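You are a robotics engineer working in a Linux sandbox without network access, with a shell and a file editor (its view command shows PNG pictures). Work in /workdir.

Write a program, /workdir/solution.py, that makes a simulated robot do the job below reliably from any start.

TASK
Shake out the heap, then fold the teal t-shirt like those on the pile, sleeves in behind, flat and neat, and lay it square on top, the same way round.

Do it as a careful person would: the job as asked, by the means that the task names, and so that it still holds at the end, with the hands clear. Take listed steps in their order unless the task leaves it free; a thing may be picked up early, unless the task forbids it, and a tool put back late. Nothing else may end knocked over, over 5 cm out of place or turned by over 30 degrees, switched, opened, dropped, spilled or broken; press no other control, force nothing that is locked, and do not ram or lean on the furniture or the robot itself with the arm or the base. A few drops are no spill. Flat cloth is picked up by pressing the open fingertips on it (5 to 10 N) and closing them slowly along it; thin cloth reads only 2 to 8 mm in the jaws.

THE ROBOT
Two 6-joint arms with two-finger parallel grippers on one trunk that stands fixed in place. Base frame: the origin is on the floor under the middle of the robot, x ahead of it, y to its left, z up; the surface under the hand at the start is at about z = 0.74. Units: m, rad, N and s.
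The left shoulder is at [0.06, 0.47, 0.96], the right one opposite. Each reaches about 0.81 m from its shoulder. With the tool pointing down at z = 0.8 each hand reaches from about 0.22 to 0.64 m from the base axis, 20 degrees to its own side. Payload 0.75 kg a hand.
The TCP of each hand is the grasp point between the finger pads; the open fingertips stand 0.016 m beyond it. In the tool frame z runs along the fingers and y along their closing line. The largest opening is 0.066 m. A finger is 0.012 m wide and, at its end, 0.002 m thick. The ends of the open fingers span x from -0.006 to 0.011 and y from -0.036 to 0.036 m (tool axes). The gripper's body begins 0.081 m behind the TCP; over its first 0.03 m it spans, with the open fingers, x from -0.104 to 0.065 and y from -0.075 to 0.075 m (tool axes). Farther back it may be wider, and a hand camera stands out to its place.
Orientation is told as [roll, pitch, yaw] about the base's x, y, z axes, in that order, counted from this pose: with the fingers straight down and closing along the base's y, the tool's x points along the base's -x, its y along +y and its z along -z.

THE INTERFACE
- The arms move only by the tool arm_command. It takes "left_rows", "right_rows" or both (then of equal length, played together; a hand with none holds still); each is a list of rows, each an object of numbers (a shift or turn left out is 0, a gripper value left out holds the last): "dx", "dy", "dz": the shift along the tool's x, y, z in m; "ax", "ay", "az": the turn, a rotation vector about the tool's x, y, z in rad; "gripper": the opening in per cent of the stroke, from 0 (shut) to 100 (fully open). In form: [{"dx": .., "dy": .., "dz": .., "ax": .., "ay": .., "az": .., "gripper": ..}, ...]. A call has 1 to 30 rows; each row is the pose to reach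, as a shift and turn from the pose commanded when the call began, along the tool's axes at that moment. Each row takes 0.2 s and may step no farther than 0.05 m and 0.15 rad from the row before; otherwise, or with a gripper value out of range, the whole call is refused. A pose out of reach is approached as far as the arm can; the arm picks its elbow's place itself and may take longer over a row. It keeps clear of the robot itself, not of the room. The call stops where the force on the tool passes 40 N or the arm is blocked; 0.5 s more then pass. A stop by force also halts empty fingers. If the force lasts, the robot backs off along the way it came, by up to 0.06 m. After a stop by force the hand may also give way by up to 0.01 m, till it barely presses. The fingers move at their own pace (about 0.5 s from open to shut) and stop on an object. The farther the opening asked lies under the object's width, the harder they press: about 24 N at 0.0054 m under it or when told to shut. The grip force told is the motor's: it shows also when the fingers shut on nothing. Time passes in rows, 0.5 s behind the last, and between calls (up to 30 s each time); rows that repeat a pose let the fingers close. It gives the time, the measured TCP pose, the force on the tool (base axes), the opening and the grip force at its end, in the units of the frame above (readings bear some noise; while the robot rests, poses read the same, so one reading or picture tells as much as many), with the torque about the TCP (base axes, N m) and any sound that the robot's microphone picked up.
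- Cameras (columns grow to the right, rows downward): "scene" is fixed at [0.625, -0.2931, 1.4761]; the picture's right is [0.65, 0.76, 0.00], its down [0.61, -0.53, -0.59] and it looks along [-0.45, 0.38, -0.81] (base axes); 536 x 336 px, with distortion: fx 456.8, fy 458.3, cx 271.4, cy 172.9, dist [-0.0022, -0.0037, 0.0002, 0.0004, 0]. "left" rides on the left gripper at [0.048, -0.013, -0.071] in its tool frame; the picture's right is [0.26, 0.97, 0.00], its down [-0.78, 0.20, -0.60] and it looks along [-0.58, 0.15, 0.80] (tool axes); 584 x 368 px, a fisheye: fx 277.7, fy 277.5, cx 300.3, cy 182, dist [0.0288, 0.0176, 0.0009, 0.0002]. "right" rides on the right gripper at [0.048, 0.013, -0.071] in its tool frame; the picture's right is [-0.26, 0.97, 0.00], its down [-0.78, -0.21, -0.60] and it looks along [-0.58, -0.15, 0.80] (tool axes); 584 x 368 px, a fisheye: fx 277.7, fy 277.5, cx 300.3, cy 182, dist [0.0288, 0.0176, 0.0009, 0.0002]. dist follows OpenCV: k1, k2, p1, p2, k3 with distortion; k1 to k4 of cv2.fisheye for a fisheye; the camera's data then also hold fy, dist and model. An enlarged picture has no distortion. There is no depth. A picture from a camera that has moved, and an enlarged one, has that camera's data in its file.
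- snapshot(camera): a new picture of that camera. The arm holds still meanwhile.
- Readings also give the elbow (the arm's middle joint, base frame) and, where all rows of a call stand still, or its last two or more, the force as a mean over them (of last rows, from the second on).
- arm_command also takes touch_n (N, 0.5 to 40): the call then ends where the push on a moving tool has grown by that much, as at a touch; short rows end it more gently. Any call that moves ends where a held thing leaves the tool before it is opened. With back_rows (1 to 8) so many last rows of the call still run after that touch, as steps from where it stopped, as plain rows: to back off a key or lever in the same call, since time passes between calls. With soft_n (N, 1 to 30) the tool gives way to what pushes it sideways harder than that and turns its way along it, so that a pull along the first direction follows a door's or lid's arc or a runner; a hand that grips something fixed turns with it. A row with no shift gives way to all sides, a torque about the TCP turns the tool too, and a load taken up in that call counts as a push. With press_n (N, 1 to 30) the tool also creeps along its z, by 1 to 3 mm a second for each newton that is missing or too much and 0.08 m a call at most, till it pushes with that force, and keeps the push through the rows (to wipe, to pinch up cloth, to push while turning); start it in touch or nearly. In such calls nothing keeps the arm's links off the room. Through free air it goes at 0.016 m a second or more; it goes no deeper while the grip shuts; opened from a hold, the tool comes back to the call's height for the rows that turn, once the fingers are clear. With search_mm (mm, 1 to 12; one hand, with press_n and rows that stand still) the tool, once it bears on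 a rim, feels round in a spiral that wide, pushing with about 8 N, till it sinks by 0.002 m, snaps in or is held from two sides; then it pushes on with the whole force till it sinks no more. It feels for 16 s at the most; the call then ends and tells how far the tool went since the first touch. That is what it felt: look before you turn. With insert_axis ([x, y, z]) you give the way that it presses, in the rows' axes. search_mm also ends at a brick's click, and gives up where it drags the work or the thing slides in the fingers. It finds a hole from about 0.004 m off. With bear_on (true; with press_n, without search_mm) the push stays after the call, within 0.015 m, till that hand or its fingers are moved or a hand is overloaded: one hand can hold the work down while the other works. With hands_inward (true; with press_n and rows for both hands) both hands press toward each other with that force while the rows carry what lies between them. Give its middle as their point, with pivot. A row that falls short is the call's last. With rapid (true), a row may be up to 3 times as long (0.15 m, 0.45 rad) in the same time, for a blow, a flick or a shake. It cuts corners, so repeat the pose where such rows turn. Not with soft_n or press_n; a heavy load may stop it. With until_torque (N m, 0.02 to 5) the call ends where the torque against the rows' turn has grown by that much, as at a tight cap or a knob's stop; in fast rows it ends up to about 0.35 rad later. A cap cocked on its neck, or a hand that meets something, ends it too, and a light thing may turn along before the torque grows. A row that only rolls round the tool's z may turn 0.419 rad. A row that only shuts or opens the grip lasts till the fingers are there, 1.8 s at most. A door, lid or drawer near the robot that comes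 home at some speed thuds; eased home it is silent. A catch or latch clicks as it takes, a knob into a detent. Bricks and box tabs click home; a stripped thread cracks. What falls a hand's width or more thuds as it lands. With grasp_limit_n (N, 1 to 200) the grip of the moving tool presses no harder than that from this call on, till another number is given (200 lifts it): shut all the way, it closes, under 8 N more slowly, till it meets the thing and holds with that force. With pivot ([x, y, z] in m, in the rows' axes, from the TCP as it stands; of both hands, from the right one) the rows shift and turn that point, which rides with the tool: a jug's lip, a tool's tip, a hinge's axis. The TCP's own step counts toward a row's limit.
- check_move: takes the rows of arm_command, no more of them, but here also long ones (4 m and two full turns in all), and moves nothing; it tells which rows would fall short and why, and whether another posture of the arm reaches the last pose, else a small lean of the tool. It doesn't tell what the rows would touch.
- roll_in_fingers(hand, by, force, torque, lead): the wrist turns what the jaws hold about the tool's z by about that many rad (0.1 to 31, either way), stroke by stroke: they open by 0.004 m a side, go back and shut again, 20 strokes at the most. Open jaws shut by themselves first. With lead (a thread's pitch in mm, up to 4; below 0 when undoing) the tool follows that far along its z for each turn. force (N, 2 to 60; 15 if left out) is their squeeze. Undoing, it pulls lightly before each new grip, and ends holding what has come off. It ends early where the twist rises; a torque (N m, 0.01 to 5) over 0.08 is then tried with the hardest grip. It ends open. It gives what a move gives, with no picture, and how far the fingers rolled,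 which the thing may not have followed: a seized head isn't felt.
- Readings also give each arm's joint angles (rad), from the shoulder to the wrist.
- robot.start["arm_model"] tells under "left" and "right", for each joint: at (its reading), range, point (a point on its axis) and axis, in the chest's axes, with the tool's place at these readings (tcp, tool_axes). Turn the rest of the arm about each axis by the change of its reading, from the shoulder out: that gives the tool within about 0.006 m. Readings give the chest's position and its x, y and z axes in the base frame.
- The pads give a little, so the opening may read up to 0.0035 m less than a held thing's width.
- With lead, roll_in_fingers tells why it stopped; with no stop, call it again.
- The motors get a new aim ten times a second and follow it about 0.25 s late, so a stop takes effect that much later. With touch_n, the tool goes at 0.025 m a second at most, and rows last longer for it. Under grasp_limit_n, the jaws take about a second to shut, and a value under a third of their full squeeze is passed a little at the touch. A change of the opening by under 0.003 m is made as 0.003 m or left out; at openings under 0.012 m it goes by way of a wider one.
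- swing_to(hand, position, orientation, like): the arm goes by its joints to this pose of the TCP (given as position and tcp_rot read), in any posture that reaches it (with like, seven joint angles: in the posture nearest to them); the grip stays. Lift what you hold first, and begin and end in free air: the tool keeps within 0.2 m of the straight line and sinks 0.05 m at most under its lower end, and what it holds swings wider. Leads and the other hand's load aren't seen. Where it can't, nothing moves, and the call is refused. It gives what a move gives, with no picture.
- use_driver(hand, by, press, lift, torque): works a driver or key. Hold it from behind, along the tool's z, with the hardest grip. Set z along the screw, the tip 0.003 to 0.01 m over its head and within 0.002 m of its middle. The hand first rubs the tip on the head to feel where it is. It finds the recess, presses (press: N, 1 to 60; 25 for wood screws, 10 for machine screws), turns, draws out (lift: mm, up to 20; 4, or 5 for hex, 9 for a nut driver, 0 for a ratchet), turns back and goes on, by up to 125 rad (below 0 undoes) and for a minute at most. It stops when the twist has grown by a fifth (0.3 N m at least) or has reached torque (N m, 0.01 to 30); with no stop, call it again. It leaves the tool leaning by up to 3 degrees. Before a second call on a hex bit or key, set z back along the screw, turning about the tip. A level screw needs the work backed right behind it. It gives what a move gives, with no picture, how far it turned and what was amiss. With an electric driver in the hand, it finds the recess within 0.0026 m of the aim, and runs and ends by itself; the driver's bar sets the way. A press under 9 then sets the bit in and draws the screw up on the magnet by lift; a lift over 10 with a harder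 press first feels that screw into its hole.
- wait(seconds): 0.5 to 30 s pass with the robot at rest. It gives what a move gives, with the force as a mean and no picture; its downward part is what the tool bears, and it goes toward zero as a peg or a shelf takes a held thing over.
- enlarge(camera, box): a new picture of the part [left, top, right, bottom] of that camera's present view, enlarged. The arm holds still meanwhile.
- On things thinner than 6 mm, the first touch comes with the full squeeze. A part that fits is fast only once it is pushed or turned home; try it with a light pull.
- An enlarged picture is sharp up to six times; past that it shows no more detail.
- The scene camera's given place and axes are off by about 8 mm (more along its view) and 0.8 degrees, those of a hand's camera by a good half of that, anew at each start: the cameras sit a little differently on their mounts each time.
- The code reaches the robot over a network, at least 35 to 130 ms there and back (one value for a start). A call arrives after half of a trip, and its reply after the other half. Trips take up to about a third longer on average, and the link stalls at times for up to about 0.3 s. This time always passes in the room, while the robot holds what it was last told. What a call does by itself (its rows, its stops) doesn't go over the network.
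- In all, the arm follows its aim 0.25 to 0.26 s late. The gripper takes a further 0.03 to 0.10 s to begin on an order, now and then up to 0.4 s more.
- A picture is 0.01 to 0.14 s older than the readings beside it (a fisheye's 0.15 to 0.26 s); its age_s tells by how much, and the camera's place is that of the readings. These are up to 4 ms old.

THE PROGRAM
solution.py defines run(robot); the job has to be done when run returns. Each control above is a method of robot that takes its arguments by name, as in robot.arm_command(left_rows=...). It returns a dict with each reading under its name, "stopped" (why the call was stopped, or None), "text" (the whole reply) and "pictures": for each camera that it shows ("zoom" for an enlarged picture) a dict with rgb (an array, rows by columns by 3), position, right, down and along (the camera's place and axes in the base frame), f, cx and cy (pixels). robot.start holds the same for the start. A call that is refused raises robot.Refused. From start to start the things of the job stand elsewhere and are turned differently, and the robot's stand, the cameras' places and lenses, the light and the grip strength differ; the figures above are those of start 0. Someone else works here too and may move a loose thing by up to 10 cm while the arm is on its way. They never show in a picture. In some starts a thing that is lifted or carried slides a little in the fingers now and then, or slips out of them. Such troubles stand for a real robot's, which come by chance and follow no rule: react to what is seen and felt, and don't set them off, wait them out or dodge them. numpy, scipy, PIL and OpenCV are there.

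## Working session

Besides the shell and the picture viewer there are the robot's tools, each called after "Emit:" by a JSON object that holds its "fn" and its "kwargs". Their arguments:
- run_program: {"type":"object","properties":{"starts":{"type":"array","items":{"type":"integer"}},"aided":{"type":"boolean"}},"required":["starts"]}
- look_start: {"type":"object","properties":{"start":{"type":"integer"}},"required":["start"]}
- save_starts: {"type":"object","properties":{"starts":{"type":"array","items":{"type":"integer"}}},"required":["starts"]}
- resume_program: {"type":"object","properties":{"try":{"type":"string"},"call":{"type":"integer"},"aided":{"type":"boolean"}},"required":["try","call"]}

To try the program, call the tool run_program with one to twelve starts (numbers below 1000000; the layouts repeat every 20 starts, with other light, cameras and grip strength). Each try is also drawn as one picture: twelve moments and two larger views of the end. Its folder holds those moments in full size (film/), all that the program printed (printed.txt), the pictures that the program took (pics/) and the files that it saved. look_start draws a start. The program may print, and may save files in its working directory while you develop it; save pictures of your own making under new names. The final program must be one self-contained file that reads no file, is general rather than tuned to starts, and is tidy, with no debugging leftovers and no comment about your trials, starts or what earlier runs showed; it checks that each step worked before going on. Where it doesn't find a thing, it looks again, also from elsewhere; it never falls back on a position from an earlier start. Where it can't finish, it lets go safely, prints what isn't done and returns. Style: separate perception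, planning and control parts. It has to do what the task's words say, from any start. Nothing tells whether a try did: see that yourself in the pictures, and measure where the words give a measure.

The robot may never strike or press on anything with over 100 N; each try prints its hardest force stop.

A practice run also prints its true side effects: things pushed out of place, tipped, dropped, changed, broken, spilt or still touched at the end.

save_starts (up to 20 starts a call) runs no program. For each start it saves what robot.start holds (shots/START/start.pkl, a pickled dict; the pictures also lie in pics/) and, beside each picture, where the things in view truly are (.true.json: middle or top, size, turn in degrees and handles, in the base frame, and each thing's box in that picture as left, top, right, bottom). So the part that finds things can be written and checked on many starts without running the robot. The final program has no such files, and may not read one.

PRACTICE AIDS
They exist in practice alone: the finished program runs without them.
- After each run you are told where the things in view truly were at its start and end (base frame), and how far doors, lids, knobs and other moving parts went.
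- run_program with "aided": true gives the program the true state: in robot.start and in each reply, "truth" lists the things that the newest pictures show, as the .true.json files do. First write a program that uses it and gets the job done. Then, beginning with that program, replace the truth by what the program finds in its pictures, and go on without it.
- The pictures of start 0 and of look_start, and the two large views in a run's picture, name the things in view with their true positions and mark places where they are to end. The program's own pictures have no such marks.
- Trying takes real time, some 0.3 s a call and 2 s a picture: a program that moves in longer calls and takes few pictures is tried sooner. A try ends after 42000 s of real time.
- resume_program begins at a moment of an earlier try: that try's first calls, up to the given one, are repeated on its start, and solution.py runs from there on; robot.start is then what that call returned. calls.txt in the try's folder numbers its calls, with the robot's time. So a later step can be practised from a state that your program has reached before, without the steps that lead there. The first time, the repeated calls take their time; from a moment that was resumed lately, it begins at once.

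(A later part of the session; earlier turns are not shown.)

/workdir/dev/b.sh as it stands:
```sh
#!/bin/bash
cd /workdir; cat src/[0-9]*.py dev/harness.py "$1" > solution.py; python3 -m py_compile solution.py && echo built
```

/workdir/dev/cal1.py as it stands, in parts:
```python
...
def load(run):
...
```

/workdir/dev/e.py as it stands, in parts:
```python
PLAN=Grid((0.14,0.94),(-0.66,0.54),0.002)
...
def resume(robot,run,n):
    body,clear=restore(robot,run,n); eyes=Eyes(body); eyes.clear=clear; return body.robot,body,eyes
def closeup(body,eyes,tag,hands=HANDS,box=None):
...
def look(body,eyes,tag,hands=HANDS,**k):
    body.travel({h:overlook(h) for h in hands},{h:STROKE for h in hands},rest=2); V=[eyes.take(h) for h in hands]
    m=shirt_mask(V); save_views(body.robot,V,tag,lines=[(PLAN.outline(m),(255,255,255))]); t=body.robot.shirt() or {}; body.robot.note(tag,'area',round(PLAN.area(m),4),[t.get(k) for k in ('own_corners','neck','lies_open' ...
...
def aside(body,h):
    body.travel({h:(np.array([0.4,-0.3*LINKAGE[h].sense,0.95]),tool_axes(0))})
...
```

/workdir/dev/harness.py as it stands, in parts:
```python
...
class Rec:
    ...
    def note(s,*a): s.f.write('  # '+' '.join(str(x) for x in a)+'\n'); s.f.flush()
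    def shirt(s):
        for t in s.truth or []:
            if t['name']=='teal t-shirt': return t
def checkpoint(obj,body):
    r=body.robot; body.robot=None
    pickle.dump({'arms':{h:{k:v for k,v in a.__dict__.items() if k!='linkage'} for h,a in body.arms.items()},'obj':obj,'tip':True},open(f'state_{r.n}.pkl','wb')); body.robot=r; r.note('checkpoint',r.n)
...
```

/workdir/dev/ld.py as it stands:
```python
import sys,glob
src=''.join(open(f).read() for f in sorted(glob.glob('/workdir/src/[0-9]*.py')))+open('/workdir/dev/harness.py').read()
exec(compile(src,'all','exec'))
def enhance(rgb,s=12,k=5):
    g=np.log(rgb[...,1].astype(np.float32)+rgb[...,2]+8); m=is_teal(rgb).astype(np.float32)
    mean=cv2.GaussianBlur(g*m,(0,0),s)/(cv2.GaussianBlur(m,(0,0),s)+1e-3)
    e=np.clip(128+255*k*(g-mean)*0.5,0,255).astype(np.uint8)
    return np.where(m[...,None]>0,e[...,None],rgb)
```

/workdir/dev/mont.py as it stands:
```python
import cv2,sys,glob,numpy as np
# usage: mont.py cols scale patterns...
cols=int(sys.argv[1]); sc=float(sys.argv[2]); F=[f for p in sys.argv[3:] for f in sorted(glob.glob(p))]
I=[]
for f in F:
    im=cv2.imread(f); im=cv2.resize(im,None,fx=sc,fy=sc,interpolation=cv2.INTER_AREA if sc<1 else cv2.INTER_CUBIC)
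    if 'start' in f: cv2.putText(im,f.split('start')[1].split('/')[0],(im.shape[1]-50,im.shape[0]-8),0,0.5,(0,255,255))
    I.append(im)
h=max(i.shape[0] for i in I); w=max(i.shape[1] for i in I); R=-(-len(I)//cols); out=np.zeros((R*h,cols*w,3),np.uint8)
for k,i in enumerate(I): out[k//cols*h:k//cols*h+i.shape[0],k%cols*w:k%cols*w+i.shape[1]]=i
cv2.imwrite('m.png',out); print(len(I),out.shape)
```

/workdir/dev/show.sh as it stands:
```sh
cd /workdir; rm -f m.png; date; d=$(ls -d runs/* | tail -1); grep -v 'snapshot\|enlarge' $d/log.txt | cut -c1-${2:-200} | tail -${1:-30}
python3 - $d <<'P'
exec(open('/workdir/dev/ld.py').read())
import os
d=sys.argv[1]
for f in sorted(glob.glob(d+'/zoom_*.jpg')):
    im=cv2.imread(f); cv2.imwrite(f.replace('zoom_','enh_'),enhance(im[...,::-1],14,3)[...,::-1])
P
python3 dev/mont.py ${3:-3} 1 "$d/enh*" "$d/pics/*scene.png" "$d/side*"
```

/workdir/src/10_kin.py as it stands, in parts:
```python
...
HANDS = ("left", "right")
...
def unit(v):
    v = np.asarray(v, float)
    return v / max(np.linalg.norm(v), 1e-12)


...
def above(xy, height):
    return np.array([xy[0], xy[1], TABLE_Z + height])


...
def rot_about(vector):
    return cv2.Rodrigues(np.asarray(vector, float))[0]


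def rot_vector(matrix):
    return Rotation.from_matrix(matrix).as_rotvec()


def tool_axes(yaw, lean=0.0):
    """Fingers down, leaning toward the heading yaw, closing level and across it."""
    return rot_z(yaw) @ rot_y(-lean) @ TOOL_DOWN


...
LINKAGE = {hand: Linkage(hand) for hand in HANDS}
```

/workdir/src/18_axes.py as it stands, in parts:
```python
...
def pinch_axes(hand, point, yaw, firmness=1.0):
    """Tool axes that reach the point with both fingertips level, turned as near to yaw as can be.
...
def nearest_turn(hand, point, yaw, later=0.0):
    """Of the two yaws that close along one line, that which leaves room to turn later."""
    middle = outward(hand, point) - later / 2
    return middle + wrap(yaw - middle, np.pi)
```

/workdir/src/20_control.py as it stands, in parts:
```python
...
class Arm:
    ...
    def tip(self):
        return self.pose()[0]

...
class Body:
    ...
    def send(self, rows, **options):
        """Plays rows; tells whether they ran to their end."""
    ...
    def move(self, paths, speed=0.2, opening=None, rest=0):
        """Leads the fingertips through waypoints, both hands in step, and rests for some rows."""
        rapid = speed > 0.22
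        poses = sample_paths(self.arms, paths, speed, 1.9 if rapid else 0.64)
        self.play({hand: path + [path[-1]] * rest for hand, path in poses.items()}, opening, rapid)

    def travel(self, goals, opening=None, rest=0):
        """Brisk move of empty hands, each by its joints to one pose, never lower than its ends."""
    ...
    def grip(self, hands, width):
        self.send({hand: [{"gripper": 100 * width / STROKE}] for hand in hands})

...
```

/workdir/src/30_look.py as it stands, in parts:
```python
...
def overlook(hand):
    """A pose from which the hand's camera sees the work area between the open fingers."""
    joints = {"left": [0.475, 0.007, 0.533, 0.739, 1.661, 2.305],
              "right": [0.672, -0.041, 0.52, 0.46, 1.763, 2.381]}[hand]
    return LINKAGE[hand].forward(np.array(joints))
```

```bash
cd /workdir && cat > dev/widths.py <<'P'
import pickle,glob,sys,numpy as np
for f in sorted(glob.glob(sys.argv[1]+'/log.pkl')):
    L=[]
    with open(f,'rb') as fh:
        while True:
            try: L.append(pickle.load(fh))
            except Exception: break
    L=[l for l in L if len(l)==4]
    for h in ('left','right'):
        seq=[];prev=None
        for n,name,k,o in L:
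            if name!='arm_command' or h+'_width' not in o: continue
            w=o[h+'_width']
            if w<0.018 and h+'_rows' in k:
                if not seq: seq.append(f"[{n} open {prev:.3f} at {np.round(o[h+'_position'][:2],2)} Fz {o[h+'_wrist_force'][2]}]" if prev else '[?]')
                seq.append(f"{w*1000:.1f}/{o[h+'_grasp_force']:.0f}")
            elif w>=0.018 and seq:
                print(f[5:16],h[0],' '.join(seq[:7])); seq=[]
            prev=w
        if seq: print(f[5:16],h[0],' '.join(seq[:7]))
P
python3 dev/widths.py 'runs/*'
```

```text
005_start10 l [65 open 0.040 at [0.29 0.09] Fz 7.7] 0.0/26
005_start2/ l [65 open 0.040 at [0.3  0.11] Fz 12.5] 0.0/23
005_start2/ l [70 open 0.040 at [0.66 0.11] Fz 1.8] 0.0/23
005_start2/ r [75 open 0.040 at [ 0.29 -0.3 ] Fz 7.3] 0.0/25
005_start2/ r [80 open 0.040 at [ 0.64 -0.33] Fz 7.2] 0.0/25
005_start5/ l [65 open 0.040 at [0.29 0.09] Fz 10.7] 0.0/21
006_start10 l [69 open 0.050 at [ 0.44 -0.07] Fz 7.1] 4.0/7 4.0/8 4.0/6 4.0/6
006_start10 r [46 open 0.050 at [0.43 0.02] Fz 6.2] 2.8/7 2.8/7 2.8/6 2.8/7
006_start10 r [58 open 0.050 at [ 0.38 -0.07] Fz 5.1] 3.2/32 3.2/33 3.2/33 2.8/33
006_start10 r [69 open 0.050 at [ 0.4 -0.5] Fz 6.8] 4.0/33 3.6/33 3.6/33 3.6/33
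006_start16 r [46 open 0.050 at [ 0.38 -0.04] Fz 10.5] 8.8/33 8.5/32 8.5/32 8.2/30
006_start16 r [58 open 0.050 at [ 0.54 -0.26] Fz 7.5] 3.7/33 3.7/34 3.7/33 3.7/33
006_start5/ l [69 open 0.050 at [ 0.34 -0.12] Fz 6.6] 4.8/28 4.8/27 4.8/27 4.5/27
006_start5/ r [46 open 0.050 at [ 0.57 -0.1 ] Fz 6.6] 7.8/25 7.3/23 7.3/24 7.0/23
006_start5/ r [58 open 0.050 at [ 0.37 -0.24] Fz 4.7] 6.2/8 5.0/27 5.0/27 4.8/27
006_start5/ r [69 open 0.050 at [ 0.42 -0.51] Fz 6.3] 7.3/13 7.0/13 7.0/12 7.0/12
006_start7/ l [69 open 0.050 at [ 0.34 -0.2 ] Fz 7.9] 5.3/24 5.3/24 5.3/24 5.0/24
006_start7/ r [46 open 0.050 at [0.4  0.02] Fz 10.0] 3.4/23 3.4/24 3.4/24 3.4/24
006_start7/ r [58 open 0.050 at [ 0.43 -0.23] Fz 6.2] 6.2/9 4.5/24 4.5/24 4.5/24
006_start7/ r [69 open 0.050 at [ 0.44 -0.52] Fz 7.0] 7.6/12 7.3/11 7.3/11 7.3/12
007_start5/ l [80 open 0.050 at [ 0.29 -0.01] Fz 8.6] 3.6/8 3.4/7 3.4/7 3.1/7
007_start5/ r [80 open 0.050 at [ 0.53 -0.12] Fz 7.3] 3.9/7 4.2/7 4.2/7 3.9/6
008_start5/ l [95 open 0.040 at [0.42 0.02] Fz 9.5] 3.6/27 3.6/27
009_start5/ l [106 open 0.040 at [0.56 0.05] Fz 12.8] 4.2/27 4.2/27 4.2/27 4.2/27 4.2/26
009_start5/ r [106 open 0.040 at [0.36 0.08] Fz 12.9] 6.4/7 5.6/4 5.6/4 5.6/5 5.6/5
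010_start5/ l [122 open 0.035 at [0.61 0.03] Fz 7.7] 3.1/20 3.1/20 3.1/20 3.1/20 3.1/20 2.8/19
010_start5/ r [122 open 0.035 at [ 0.56 -0.17] Fz 9.4] 3.9/18 3.1/27 3.1/28 3.1/27 3.1/27 3.1/27
011_start5/ l [141 open 0.035 at [ 0.28 -0.2 ] Fz 6.0] 6.2/4 2.8/27 2.8/27
011_start5/ l [155 open 0.035 at [0.57 0.1 ] Fz 11.7] 5.9/6
011_start5/ r [141 open 0.035 at [ 0.57 -0.23] Fz 8.6] 2.0/28 2.0/27 2.0/27
011_start5/ r [155 open 0.035 at [0.28 0.07] Fz 13.9] 3.4/27
012_start5/ l [155 open 0.035 at [0.57 0.1 ] Fz 12.1] 6.7/7 6.2/5 6.2/5
012_start5/ r [155 open 0.035 at [0.28 0.06] Fz 13.7] 5.9/5 3.1/27 3.1/28
013_start5/ l [141 open 0.035 at [ 0.27 -0.16] Fz 9.0] 5.6/4 1.7/27 1.7/27 1.7/27
013_start5/ r [141 open 0.035 at [ 0.65 -0.16] Fz 6.9] 2.5/27 2.5/27 2.5/27 2.5/27
014_start5/ l [155 open 0.040 at [0.57 0.1 ] Fz 11.4] 3.4/25 3.1/25
014_start5/ r [155 open 0.040 at [0.29 0.06] Fz 14.0] 5.6/3 2.8/27
016_start5/ l [171 open 0.040 at [0.6 0. ] Fz 14.2] 5.6/4 2.0/27 2.0/27
016_start5/ r [171 open 0.040 at [ 0.61 -0.14] Fz 18.1] 3.1/19 2.8/18 2.8/18
018_start5/ r [169 open 0.066 at [ 0.28 -0.07] Fz 32.7] 6.7/21 6.4/22
019_start5/ l [184 open 0.054 at [ 0.5  -0.06] Fz 15.8] 7.3/7 3.9/27 3.6/27 3.6/27 3.6/28
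020_start5/ l [141 open 0.040 at [0.62 0.05] Fz 4.9] 2.8/27 2.8/27 2.8/27 2.8/27
020_start5/ l [156 open 0.040 at [ 0.55 -0.01] Fz 9.1] 3.9/27 3.6/27 3.9/27 3.9/27 3.9/28 3.9/27
020_start5/ r [141 open 0.040 at [ 0.62 -0.19] Fz 7.2] 3.4/11 3.4/11 3.4/11 3.4/11
020_start5/ r [156 open 0.040 at [0.3  0.01] Fz 18.8] 6.7/8 5.6/3 5.6/3 5.6/4 5.6/4 5.6/4
021_start5/ l [141 open 0.040 at [0.62 0.05] Fz 5.0] 3.9/7 3.9/7 3.9/7 3.6/6 3.6/6 3.6/7
021_start5/ r [141 open 0.040 at [ 0.63 -0.18] Fz 5.8] 3.1/27 3.1/27 3.1/27 3.1/27 3.1/27 3.1/27
022_start5/ l [141 open 0.040 at [0.62 0.05] Fz 4.7] 5.0/4 2.8/27 2.8/27 2.5/27
022_start5/ r [141 open 0.040 at [ 0.62 -0.18] Fz 6.9] 4.5/9 4.2/9 4.2/9 4.2/9
023_start5/ l [141 open 0.040 at [0.62 0.05] Fz 5.3] 5.0/3 3.1/27 3.1/27 3.1/27
023_start5/ r [141 open 0.040 at [ 0.62 -0.18] Fz 7.5] 3.9/6 3.9/6 3.9/6 3.9/6
024_start5/ l [156 open 0.040 at [0.51 0.02] Fz 11.9] 4.2/16 3.9/27 3.9/27 3.6/27 3.6/27 3.6/27
024_start5/ r [156 open 0.040 at [0.29 0.06] Fz 13.7] 5.9/4 3.1/27 3.1/28 3.1/27 3.1/27 3.1/27
025_start5/ l [175 open 0.040 at [0.64 0.08] Fz 5.4] 2.2/27 2.2/27 2.2/27 2.2/27 2.2/27 2.2/27
025_start5/ r [175 open 0.040 at [ 0.66 -0.16] Fz 7.1] 3.1/28 3.1/27 3.1/28 3.1/27 3.1/27 3.1/27
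027_start5/ l [195 open 0.040 at [0.6  0.07] Fz 7.6] 5.3/4 2.8/27
027_start5/ l [208 open 0.039 at [0.36 0.1 ] Fz 20.7] 8.4/3 2.5/17
027_start5/ r [195 open 0.039 at [ 0.35 -0.23] Fz 24.0] 6.2/5 3.4/27
027_start5/ r [208 open 0.040 at [ 0.63 -0.18] Fz 10.8] 3.4/20 3.4/20
```

```bash
cd /workdir && cat >> dev/lib1.py <<'E'
def nip(body,goals,width=0.035,depth=0.003,hover=0.06,level=0.0,force=15):
    body.travel({h:(above(xy,level+hover),R) for h,(xy,R) in goals.items()},{h:width for h in goals})
    body.move({h:[(above(xy,level-depth),R)] for h,(xy,R) in goals.items()})
    body.robot.note('down',[(body.arms[h].tip(),body.arms[h].force) for h in goals])
    body.send({h:[{'gripper':0}] for h in goals},grasp_limit_n=force)
    body.robot.note('pinched',[(body.arms[h].tip(),body.arms[h].width) for h in goals])
def path(body,h,pts,R,speed=0.15,**k):
    body.move({h:[(above(p[:2],p[2]),R) for p in pts]},speed,**k)
def own(r,h): 
    im=r.snapshot(camera=h)['pictures'][h]['rgb']; cv2.imwrite(f'side_{r.n:03d}{h[0]}.jpg',im[...,::-1])
E
cat dev/lib1.py > dev/e.py && cat >> dev/e.py <<'E'
def run(robot):
    r,body,eyes=resume(robot,'025_start5',192); B=(0.18,0.72,-0.35,0.23); R=tool_axes(0)
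    nip(body,{'right':((0.312,-0.234),R)},0.035); own(r,'right')
    path(body,'right',[(0.312,-0.227,0.02),(0.312,-0.205,0.045)],R,rest=1); own(r,'right')
    path(body,'right',[(0.312,-0.17,0.052),(0.312,-0.12,0.038),(0.312,-0.085,0.022)],R,rest=1); own(r,'right')
    path(body,'right',[(0.312,-0.075,0.018),(0.312,-0.05,0.016),(0.312,-0.045,0.08)],R,0.08,opening={'right':0.025})
    body.travel({'right':overlook('right')})
    nip(body,{'left':((0.335,0.108),R)},0.035); own(r,'left')
    path(body,'left',[(0.335,0.10,0.03),(0.335,0.09,0.10),(0.335,0.125,0.10)],R,rest=1); own(r,'left'); r.snapshot(camera='scene')
    path(body,'left',[(0.335,0.125,0.075),(0.335,0.07,0.015)],R,rest=1); own(r,'left')
    body.grip(['left'],0.03); path(body,'left',[(0.335,0.07,0.08)],R)
    V,m=look(body,eyes,'s1'); closeup(body,eyes,'s1',box=B); r.snapshot(camera='scene'); checkpoint(eyes.clear,body)
E
dev/b.sh dev/e.py
```

```text
built
```

Emit:
{"fn": "resume_program", "kwargs": {"try": "025_start5", "call": 192, "aided": true}}

```text
start 5: the program ran to its end; ended at 315 s after 29 calls; force stops 0; side effects: none; picture: runs/028_start5/film.png
truly, at the start (base frame, m): teal t-shirt middle [0.475, -0.086, 0.771], its own corners (two of the hem, then the upper outer ends) [[0.466, -0.126, 0.741], [0.447, -0.076, 0.742], [0.463, 0.034, 0.741], [0.531, -0.123, 0.741]], the middle of its top edge [0.475, -0.062, 0.783], 20% lying open; folded teal t-shirt middle [0.475, 0.277, 0.771], turned -94.0 degrees; folded teal t-shirt middle [0.485, 0.276, 0.75], turned -97.0 degrees
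truly, at the end (base frame, m): teal t-shirt middle [0.421, -0.006, 0.749], its own corners (two of the hem, then the upper outer ends) [[0.643, 0.095, 0.747], [0.626, -0.124, 0.747], [0.315, -0.067, 0.756], [0.361, 0.104, 0.751]], the middle of its top edge [0.231, 0.011, 0.742], 68% lying open
```

```bash
cd /workdir && dev/show.sh 40 220 4; python3 dev/widths.py 'runs/028*'
```

```text
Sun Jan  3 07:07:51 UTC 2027
193 arm_command t=289.5 real=2 rapid=True | r n=7 [0.3139, -0.2293, 0.8187] F=[0.3, 0.2, 0.9] w=0.0347 
194 arm_command t=290.6 real=4  | r n=2 [0.3126, -0.2293, 0.7576] F=[-0.4, -2.1, 11.5] w=0.0342 
  # down [(array([ 0.312, -0.23 ,  0.741]), array([-0.4, -2.1, 11.5]))]
195 arm_command t=292.5 real=16 grasp_limit_n=15 | r n=1 [0.3118, -0.2257, 0.7573] F=[0.3, 0.7, 11.8] w=0.0034 
  # pinched [(array([ 0.311, -0.227,  0.741]), 0.0034)]
197 arm_command t=294.3 real=11  | r n=3 [0.3143, -0.2025, 0.8022] F=[-0.4, -1.0, -1.7] w=0.0031 
199 arm_command t=296.2 real=11  | r n=6 [0.3153, -0.0809, 0.7803] F=[-2.0, -2.6, 0.0] w=0.0031 
201 arm_command t=298.2 real=9  | r n=7 [0.3166, -0.0432, 0.8361] F=[0.7, -0.1, -1.8] w=0.0252 
202 arm_command t=300.2 real=1 rapid=True | r n=7 [0.2578, -0.2019, 1.4142] F=[-0.8, -0.3, -2.8] w=0.0252 
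203 arm_command t=302.2 real=1 rapid=True | l n=7 [0.3309, 0.0964, 0.8187] F=[-0.8, -0.3, 1.0] w=0.035 
204 arm_command t=303.2 real=3  | l n=2 [0.3325, 0.0967, 0.7595] F=[-2.1, 2.6, 10.9] w=0.0344 
  # down [(array([0.331, 0.1  , 0.743]), array([-2.1,  2.6, 10.9]))]
205 arm_command t=305.9 real=22 grasp_limit_n=15 | l n=1 [0.3328, 0.094, 0.7596] F=[-0.4, -0.6, 12.4] w=0.0034 
  # pinched [(array([0.331, 0.097, 0.743]), 0.0034)]
207 arm_command t=307.8 real=13  | l n=6 [0.3365, 0.1187, 0.8554] F=[1.3, -3.4, -1.3] w=0.0031 
210 arm_command t=309.5 real=13  | l n=5 [0.3366, 0.0624, 0.7723] F=[-1.1, 1.9, 1.4] w=0.0031 
212 arm_command t=310.6 real=7  | l n=1 [0.3368, 0.0622, 0.772] F=[-1.7, 2.5, 1.0] w=0.0302 
213 arm_command t=311.8 real=8  | l n=3 [0.336, 0.0639, 0.8351] F=[-0.9, 1.0, -1.8] w=0.0302 
214 arm_command t=314.1 real=3 rapid=True | l n=9 [0.297, 0.1994, 1.429] F=[0.5, -0.6, -1.4] w=0.0661 | r n=9 [0.2556, -0.2041, 1.4164] F=[0.6, 0.5, -0.1] w=0.0655 
  # s1 area 0.0978 [[[0.643, 0.095, 0.747], [0.626, -0.124, 0.747], [0.315, -0.067, 0.756], [0.361, 0.104, 0.751]], [0.231, 0.011, 0.742], 0.68, 0.788]
  # checkpoint 221
9 (1620, 2336, 3)
028_start5/ l [205 open 0.034 at [0.33 0.09] Fz 12.4] 3.4/17 3.1/16 3.1/16
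028_start5/ r [195 open 0.034 at [ 0.31 -0.23] Fz 11.8] 3.4/13 3.1/17 3.1/17
```

View /workdir/m.png

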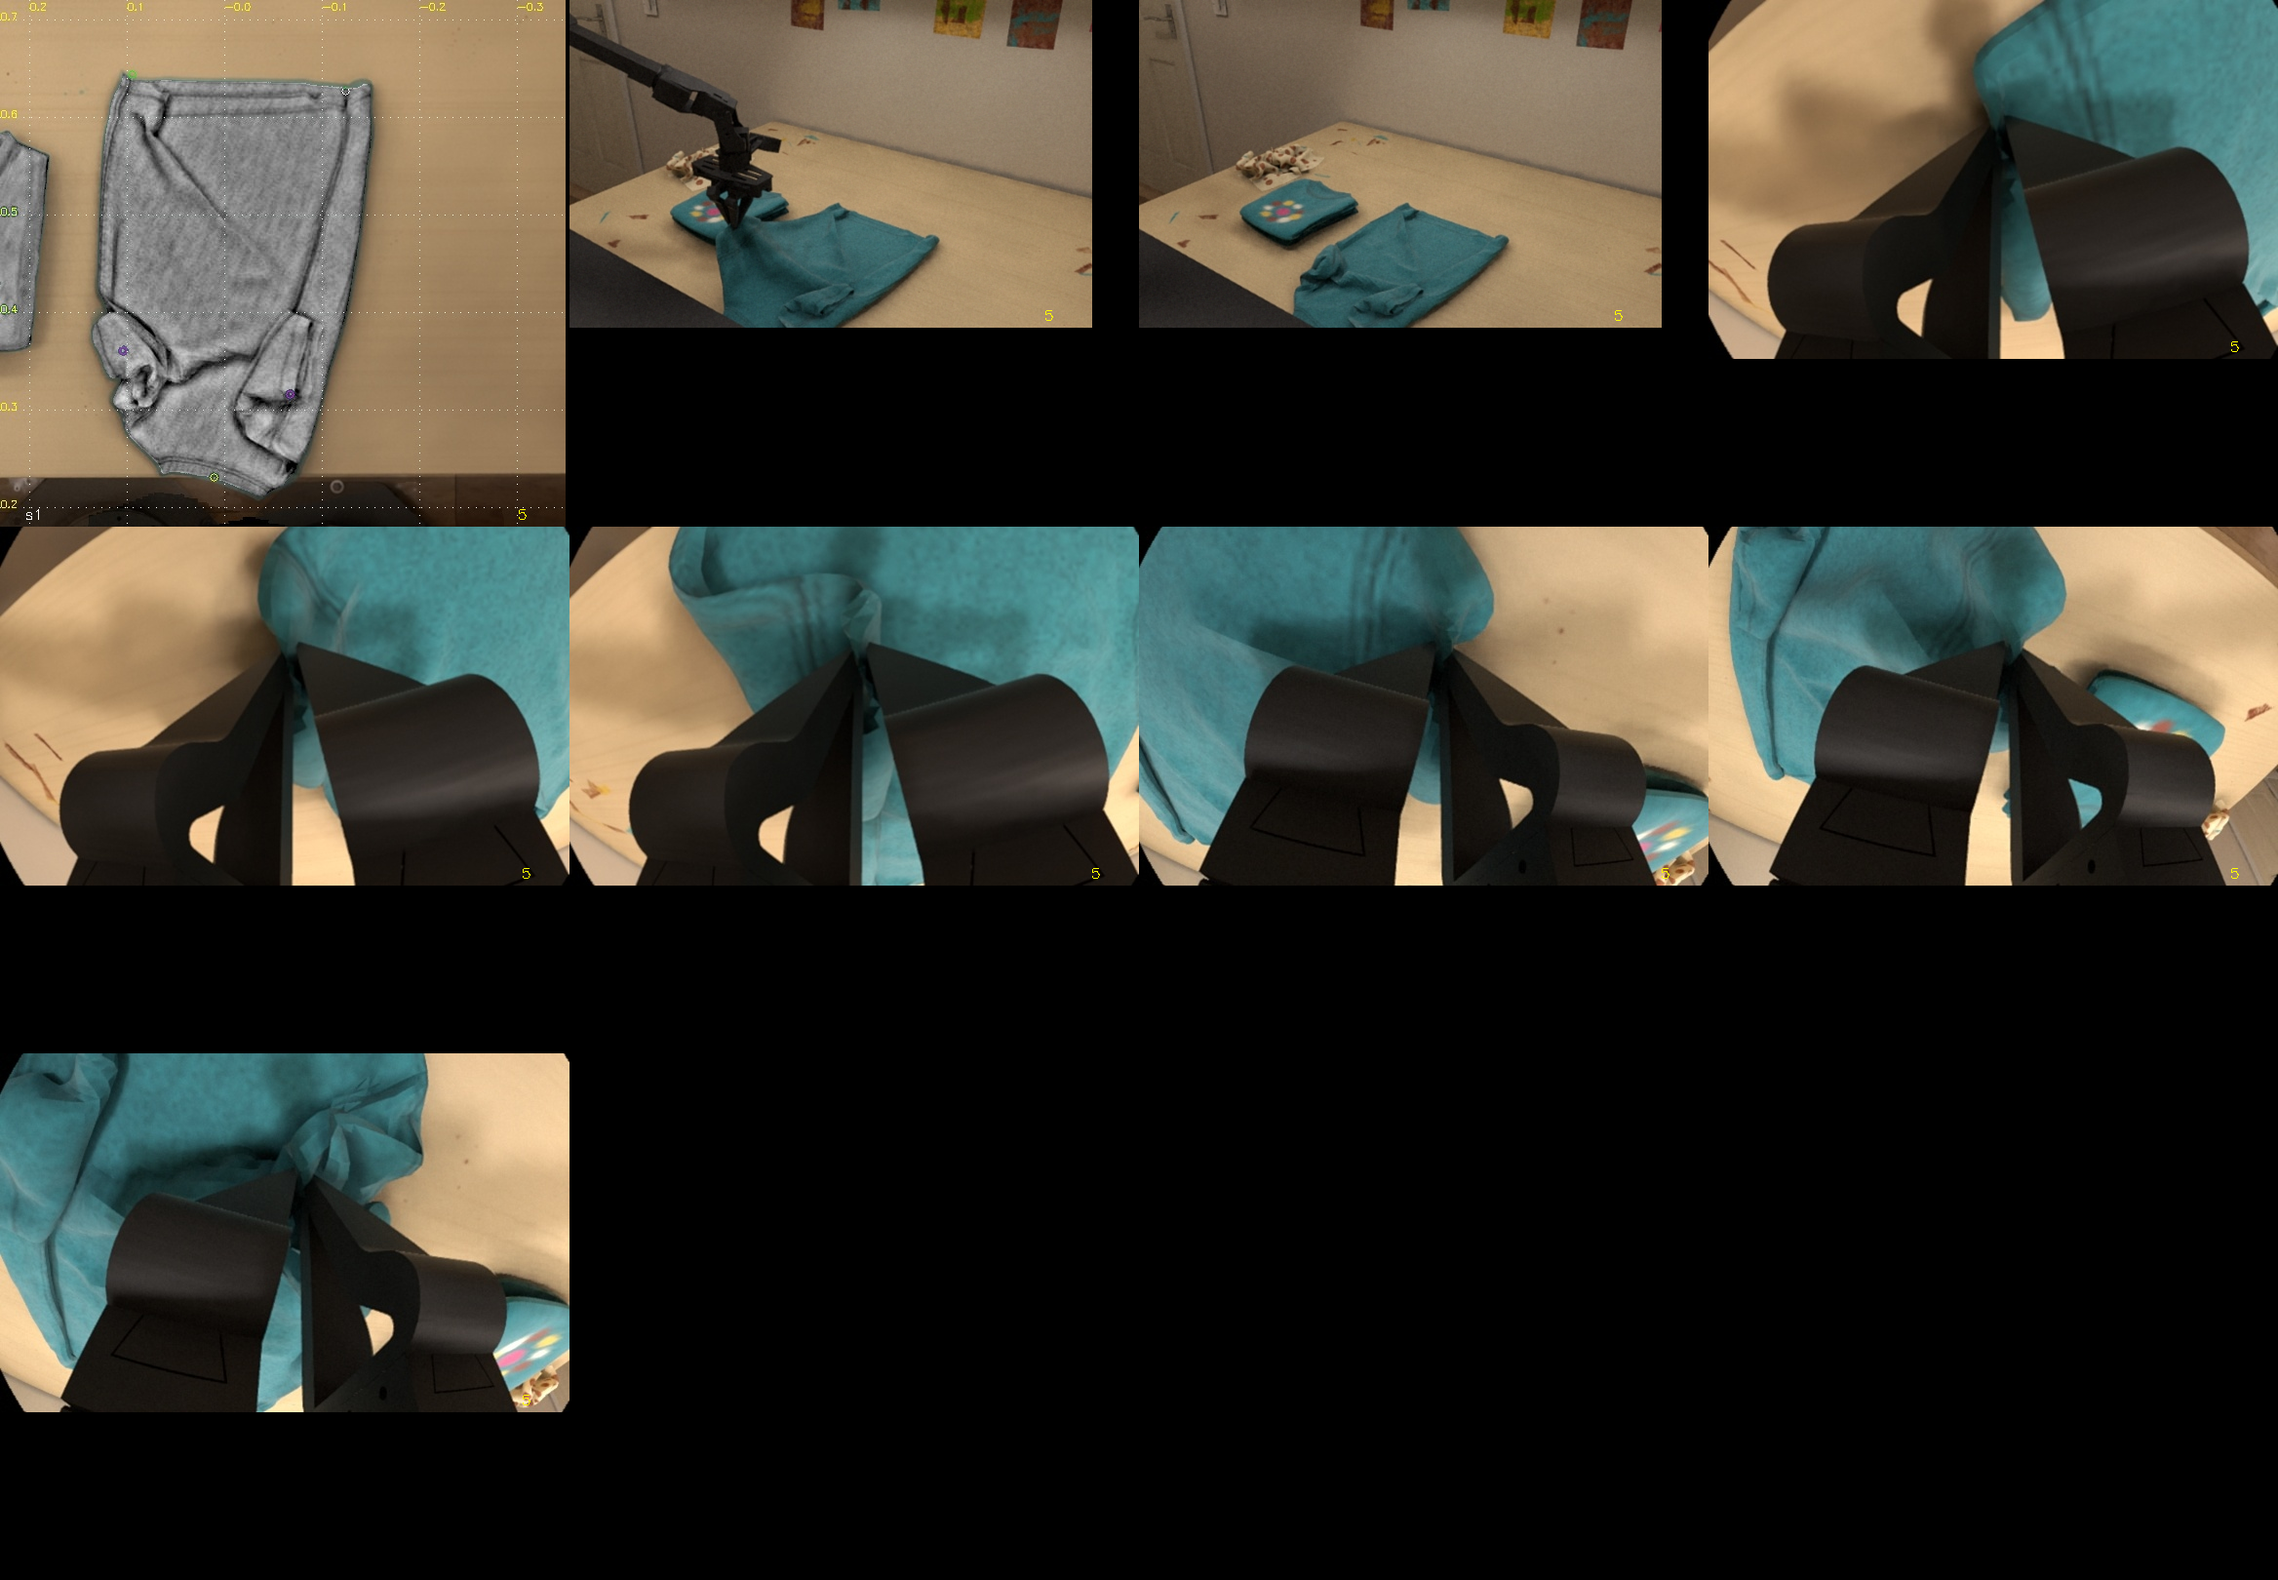

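```bash
cd /workdir && cat >> dev/lib1.py <<'E'
def roll(body,h,a,b,yaw=0.0,width=0.035,end=0.02,top=0.05,comb=0.025):
    a,b=np.array(a),np.array(b); u=unit(b-a); L=np.linalg.norm(b-a)
    _,y,R=pinch_axes(h,above(a,0),nearest_turn(h,a,yaw)); o=pinch_axes(h,above(b,end+0.01),y); R1=o[2] if o else R; tv=rot_vector(R.T@R1)
    body.robot.note('roll',h,a,b,y,R[:,2],R1[:,2])
    nip(body,{h:(a,R)},width)
    K=[(0.007,0.02),(min(0.03,0.25*L),0.9*top),(min(0.065,0.5*L),top),(L-min(0.04,0.25*L),0.75*top),(L-0.005,end)]
    body.move({h:[(above(a+u*s,z),R@rot_about(tv*s/L)) for s,z in K]},0.15,rest=1)
    body.robot.note('held',body.arms[h].tip(),body.arms[h].width)
    body.move({h:[(above(b+u*s,z),R1) for s,z in ((0.003,end-0.002),(comb,end-0.003),(comb+0.005,0.08))]},0.08,{h:0.025})
def edge_at(m,x,side):
    P=PLAN.xy[m]; P=P[abs(P[:,0]-x)<0.003]; return P[np.argmax(side*P[:,1])]
E
cat dev/lib1.py > dev/e.py && cat >> dev/e.py <<'E'
def run(robot):
    r,body,eyes=resume(robot,'025_start5',192); B=(0.18,0.72,-0.35,0.23); R=tool_axes(0)
    roll(body,'right',(0.312,-0.234),(0.312,-0.082)); aside(body,'right')
    roll(body,'left',(0.312,0.100),(0.312,-0.028))
    V,m=look(body,eyes,'s1'); closeup(body,eyes,'s1',box=B); checkpoint(eyes.clear,body)
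    c=-0.055
    a=edge_at(m,0.615,-1)+[0,0.008]; roll(body,'right',a,(a[0],c-0.045),end=0.015,top=0.04,comb=0.01); aside(body,'right')
    a=edge_at(m,0.605,1)-[0,0.008]; roll(body,'left',a,(a[0],c+0.05),end=0.015,top=0.04,comb=0.003)
    V,m=look(body,eyes,'s2'); closeup(body,eyes,'s2',box=B); r.snapshot(camera='scene'); checkpoint(eyes.clear,body)
E
dev/b.sh dev/e.py
```

```text
built
```

Emit:
{"fn": "resume_program", "kwargs": {"try": "025_start5", "call": 192, "aided": true}}

```text
start 5: the program ran to its end; ended at 334 s after 37 calls; force stops 0; side effects: none; picture: runs/029_start5/film.png
truly, at the start (base frame, m): teal t-shirt middle [0.475, -0.086, 0.771], its own corners (two of the hem, then the upper outer ends) [[0.466, -0.126, 0.741], [0.447, -0.076, 0.742], [0.463, 0.034, 0.741], [0.531, -0.123, 0.741]], the middle of its top edge [0.475, -0.062, 0.783], 20% lying open; folded teal t-shirt middle [0.475, 0.277, 0.771], turned -94.0 degrees; folded teal t-shirt middle [0.485, 0.276, 0.75], turned -97.0 degrees
truly, at the end (base frame, m): teal t-shirt middle [0.445, -0.058, 0.749], its own corners (two of the hem, then the upper outer ends) [[0.663, -0.021, 0.744], [0.645, -0.08, 0.746], [0.339, -0.118, 0.752], [0.335, 0.014, 0.757]], the middle of its top edge [0.242, -0.054, 0.742], 51% lying open
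```

```bash
cd /workdir && dev/show.sh 60 160 3 | grep '#'
```

```text
  # roll right [ 0.312 -0.234] [ 0.312 -0.082] -8.881784197001252e-16 [ 0.  0. -1.] [ 0.  0. -1.]
  # down [(array([ 0.312, -0.23 ,  0.741]), array([-0.4, -2.1, 11.5]))]
  # pinched [(array([ 0.311, -0.227,  0.741]), 0.0034)]
  # held [ 0.313 -0.085  0.762] 0.0031
  # roll left [0.312 0.1  ] [ 0.312 -0.028] -9.992007221626409e-16 [ 0.  0. -1.] [ 0.  0. -1.]
  # down [(array([0.31 , 0.095, 0.742]), array([-1. ,  0.8,  9.8]))]
  # pinched [(array([0.31 , 0.091, 0.742]), 0.0031)]
  # held [ 0.313 -0.027  0.763] 0.0031
  # s1 area 0.0832 [[[0.658, 0.052, 0.745], [0.655, -0.148, 0.747], [0.335, -0.119, 0.75], [0.322, 0.012, 0.755]], [0.234, -0.062, 0.742], 0.59, 0.775]
  # checkpoint 210
  # roll right [ 0.618 -0.162] [ 0.618 -0.1  ] -8.881784197001252e-16 [ 0.247 -0.    -0.969] [ 0.435 -0.    -0.9  ]
  # down [(array([ 0.619, -0.161,  0.743]), array([0.2, 0.9, 2. ]))]
  # pinched [(array([ 0.621, -0.159,  0.742]), 0.0036)]
  # held [ 0.618 -0.103  0.76 ] 0.0036
  # roll left [0.608 0.044] [ 0.608 -0.005] -0.1500000000000009 [ 0.674 -0.102 -0.732] [ 0.563 -0.385 -0.732]
  # down [(array([0.609, 0.036, 0.751]), array([-4.7,  3.6,  6.7]))]
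  # pinched [(array([0.608, 0.032, 0.75 ]), 0.0039)]
  # held [ 0.608 -0.001  0.757] 0.0039
  # s2 area 0.0743 [[[0.663, -0.021, 0.744], [0.645, -0.08, 0.746], [0.339, -0.118, 0.752], [0.335, 0.014, 0.757]], [0.242, -0.054, 0.742], 0.51, 0.775]
  # checkpoint 229
```

View /workdir/m.png

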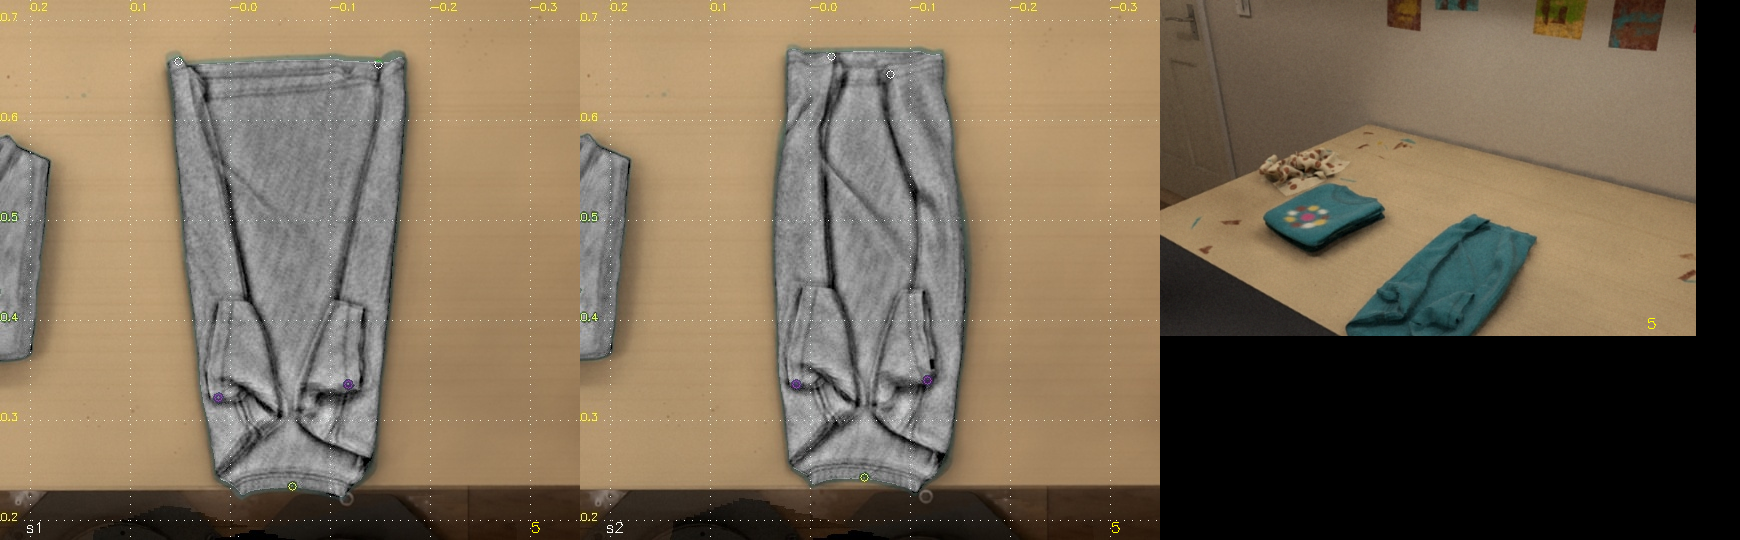

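```bash
cd /workdir && cat dev/lib1.py > dev/e.py && cat >> dev/e.py <<'E'
def run(robot):
    r,body,eyes=resume(robot,'029_start5',229); B=(0.25,0.7,-0.28,0.17)
    R={'left':tool_axes(-np.pi/2,0.5),'right':tool_axes(np.pi/2,0.5)}; Y={'left':0.014,'right':-0.128}
    body.travel({h:(above((0.29,Y[h]-0.04*LINKAGE[h].sense),0.14),R[h]) for h in HANDS},{h:0.035 for h in HANDS})
    nip(body,{h:((0.268,Y[h]),R[h]) for h in HANDS},0.035); own(r,'left'); own(r,'right')
    W={'left':0.02,'right':-0.132}
    def go(K,speed=0.15,**k): body.move({h:[(above((x,W[h]),z),R[h]) for x,z in K] for h in HANDS},speed,**k)
    go([(0.275,0.03),(0.275,0.10),(0.275,0.20)],rest=1); r.snapshot(camera='scene'); r.note(r.shirt()['own_corners'])
    go([(0.36,0.19),(0.47,0.12)]); r.snapshot(camera='scene')
    go([(0.54,0.055),(0.565,0.035)],rest=1); r.snapshot(camera='scene'); own(r,'left'); own(r,'right')
    go([(0.568,0.032),(0.59,0.03),(0.595,0.09)],0.08,opening={h:0.025 for h in HANDS})
    body.travel({h:(above((0.5,W[h]-0.1*LINKAGE[h].sense),0.2),R[h]) for h in HANDS})
    V,m=look(body,eyes,'h'); closeup(body,eyes,'h',box=B); r.snapshot(camera='scene'); checkpoint(eyes.clear,body)
E
dev/b.sh dev/e.py
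```

```text
built
```

Emit:
{"fn": "resume_program", "kwargs": {"try": "029_start5", "call": 229, "aided": true}}

```text
start 5: the program ran to its end; ended at 354 s after 24 calls; force stops 0; side effects: none; picture: runs/030_start5/film.png
truly, at the start (base frame, m): teal t-shirt middle [0.475, -0.086, 0.771], its own corners (two of the hem, then the upper outer ends) [[0.466, -0.126, 0.741], [0.447, -0.076, 0.742], [0.463, 0.034, 0.741], [0.531, -0.123, 0.741]], the middle of its top edge [0.475, -0.062, 0.783], 20% lying open; folded teal t-shirt middle [0.475, 0.277, 0.771], turned -94.0 degrees; folded teal t-shirt middle [0.485, 0.276, 0.75], turned -97.0 degrees
truly, at the end (base frame, m): teal t-shirt middle [0.483, -0.057, 0.756], its own corners (two of the hem, then the upper outer ends) [[0.568, -0.005, 0.743], [0.553, -0.082, 0.745], [0.508, -0.118, 0.759], [0.453, 0.044, 0.753]], the middle of its top edge [0.594, -0.035, 0.744], 26% lying open
```

```bash
cd /workdir && dev/show.sh 60 200 4
```

```text
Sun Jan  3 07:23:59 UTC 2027
230 arm_command t=336.4 real=2 rapid=True | l n=9 [0.2906, 0.0559, 0.8946] F=[0.0, 0.9, 1.4] w=0.035 | r n=9 [0.29, -0.1771, 0.89] F=[1.2, -0.2, 2.0] w=0.0344 
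231 arm_command t=337.1 real=1 rapid=True | l n=1 [0.2658, 0.0147, 0.8164] F=[-1.5, 0.4, 0.0] w=0.035 | r n=1 [0.2651, -0.1352, 0.8128] F=[0.4, 1.5, 0.3] w=0.0344 
232 arm_command t=338.1 real=5  | l n=2 [0.2695, 0.0083, 0.7622] F=[-2.2, 3.4, 10.8] w=0.0347 | r n=2 [0.2666, -0.1301, 0.7585] F=[-3.6, -4.7, 18.7] w=0.0339 
  # down [(array([0.269, 0.003, 0.748]), array([-2.2,  3.4, 10.8])), (array([ 0.272, -0.122,  0.746]), array([-3.6, -4.7, 18.7]))]
233 arm_command t=340.8 real=29 grasp_limit_n=15 | l n=1 [0.2735, 0.006, 0.7628] F=[0.1, 1.6, 8.6] w=0.0025 | r n=1 [0.2727, -0.1279, 0.7587] F=[0.7, -1.5, 14.4] w=0.0039 
  # pinched [(array([0.273, 0.001, 0.749]), 0.0025), (array([ 0.279, -0.12 ,  0.746]), 0.0039)]
236 arm_command t=343.1 real=25  | l n=8 [0.2746, 0.0225, 0.9538] F=[0.7, -0.3, -2.1] w=0.0022 | r n=8 [0.2753, -0.1401, 0.9522] F=[-0.3, -0.4, -1.7] w=0.0034 
  # [[0.55, -0.009, 0.745], [0.533, -0.084, 0.746], [0.338, -0.13, 0.842], [0.328, 0.05, 0.827]]
238 arm_command t=345.4 real=24  | l n=8 [0.4703, 0.0238, 0.8754] F=[-2.9, 1.9, -0.1] w=0.0022 | r n=8 [0.4659, -0.1385, 0.8724] F=[-3.4, -1.5, -0.2] w=0.0034 
240 arm_command t=347.3 real=22  | l n=6 [0.5609, 0.0225, 0.7866] F=[-5.3, 2.5, 1.8] w=0.0022 | r n=6 [0.5608, -0.135, 0.7895] F=[-5.3, -1.7, 0.5] w=0.0034 
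244 arm_command t=349.3 real=17  | l n=6 [0.5923, 0.0252, 0.8413] F=[-0.3, 0.5, -0.9] w=0.0252 | r n=6 [0.5932, -0.1372, 0.8392] F=[-0.5, -0.6, -2.4] w=0.0255 
245 arm_command t=350.5 real=2 rapid=True | l n=2 [0.5019, 0.1238, 0.9524] F=[4.8, -2.5, 0.5] w=0.0252 | r n=2 [0.4971, -0.2401, 0.951] F=[3.1, 1.7, 0.1] w=0.0255 
246 arm_command t=353.2 real=2 rapid=True | l n=11 [0.2939, 0.1976, 1.4307] F=[-1.5, -0.1, -2.1] w=0.0652 | r n=11 [0.2592, -0.2052, 1.4138] F=[0.0, 0.3, -1.7] w=0.0655 
  # h area 0.0369 [[[0.568, -0.005, 0.743], [0.553, -0.082, 0.745], [0.508, -0.118, 0.759], [0.453, 0.044, 0.753]], [0.594, -0.035, 0.744], 0.26, 0.788]
  # checkpoint 253
10 (1350, 2336, 3)
```

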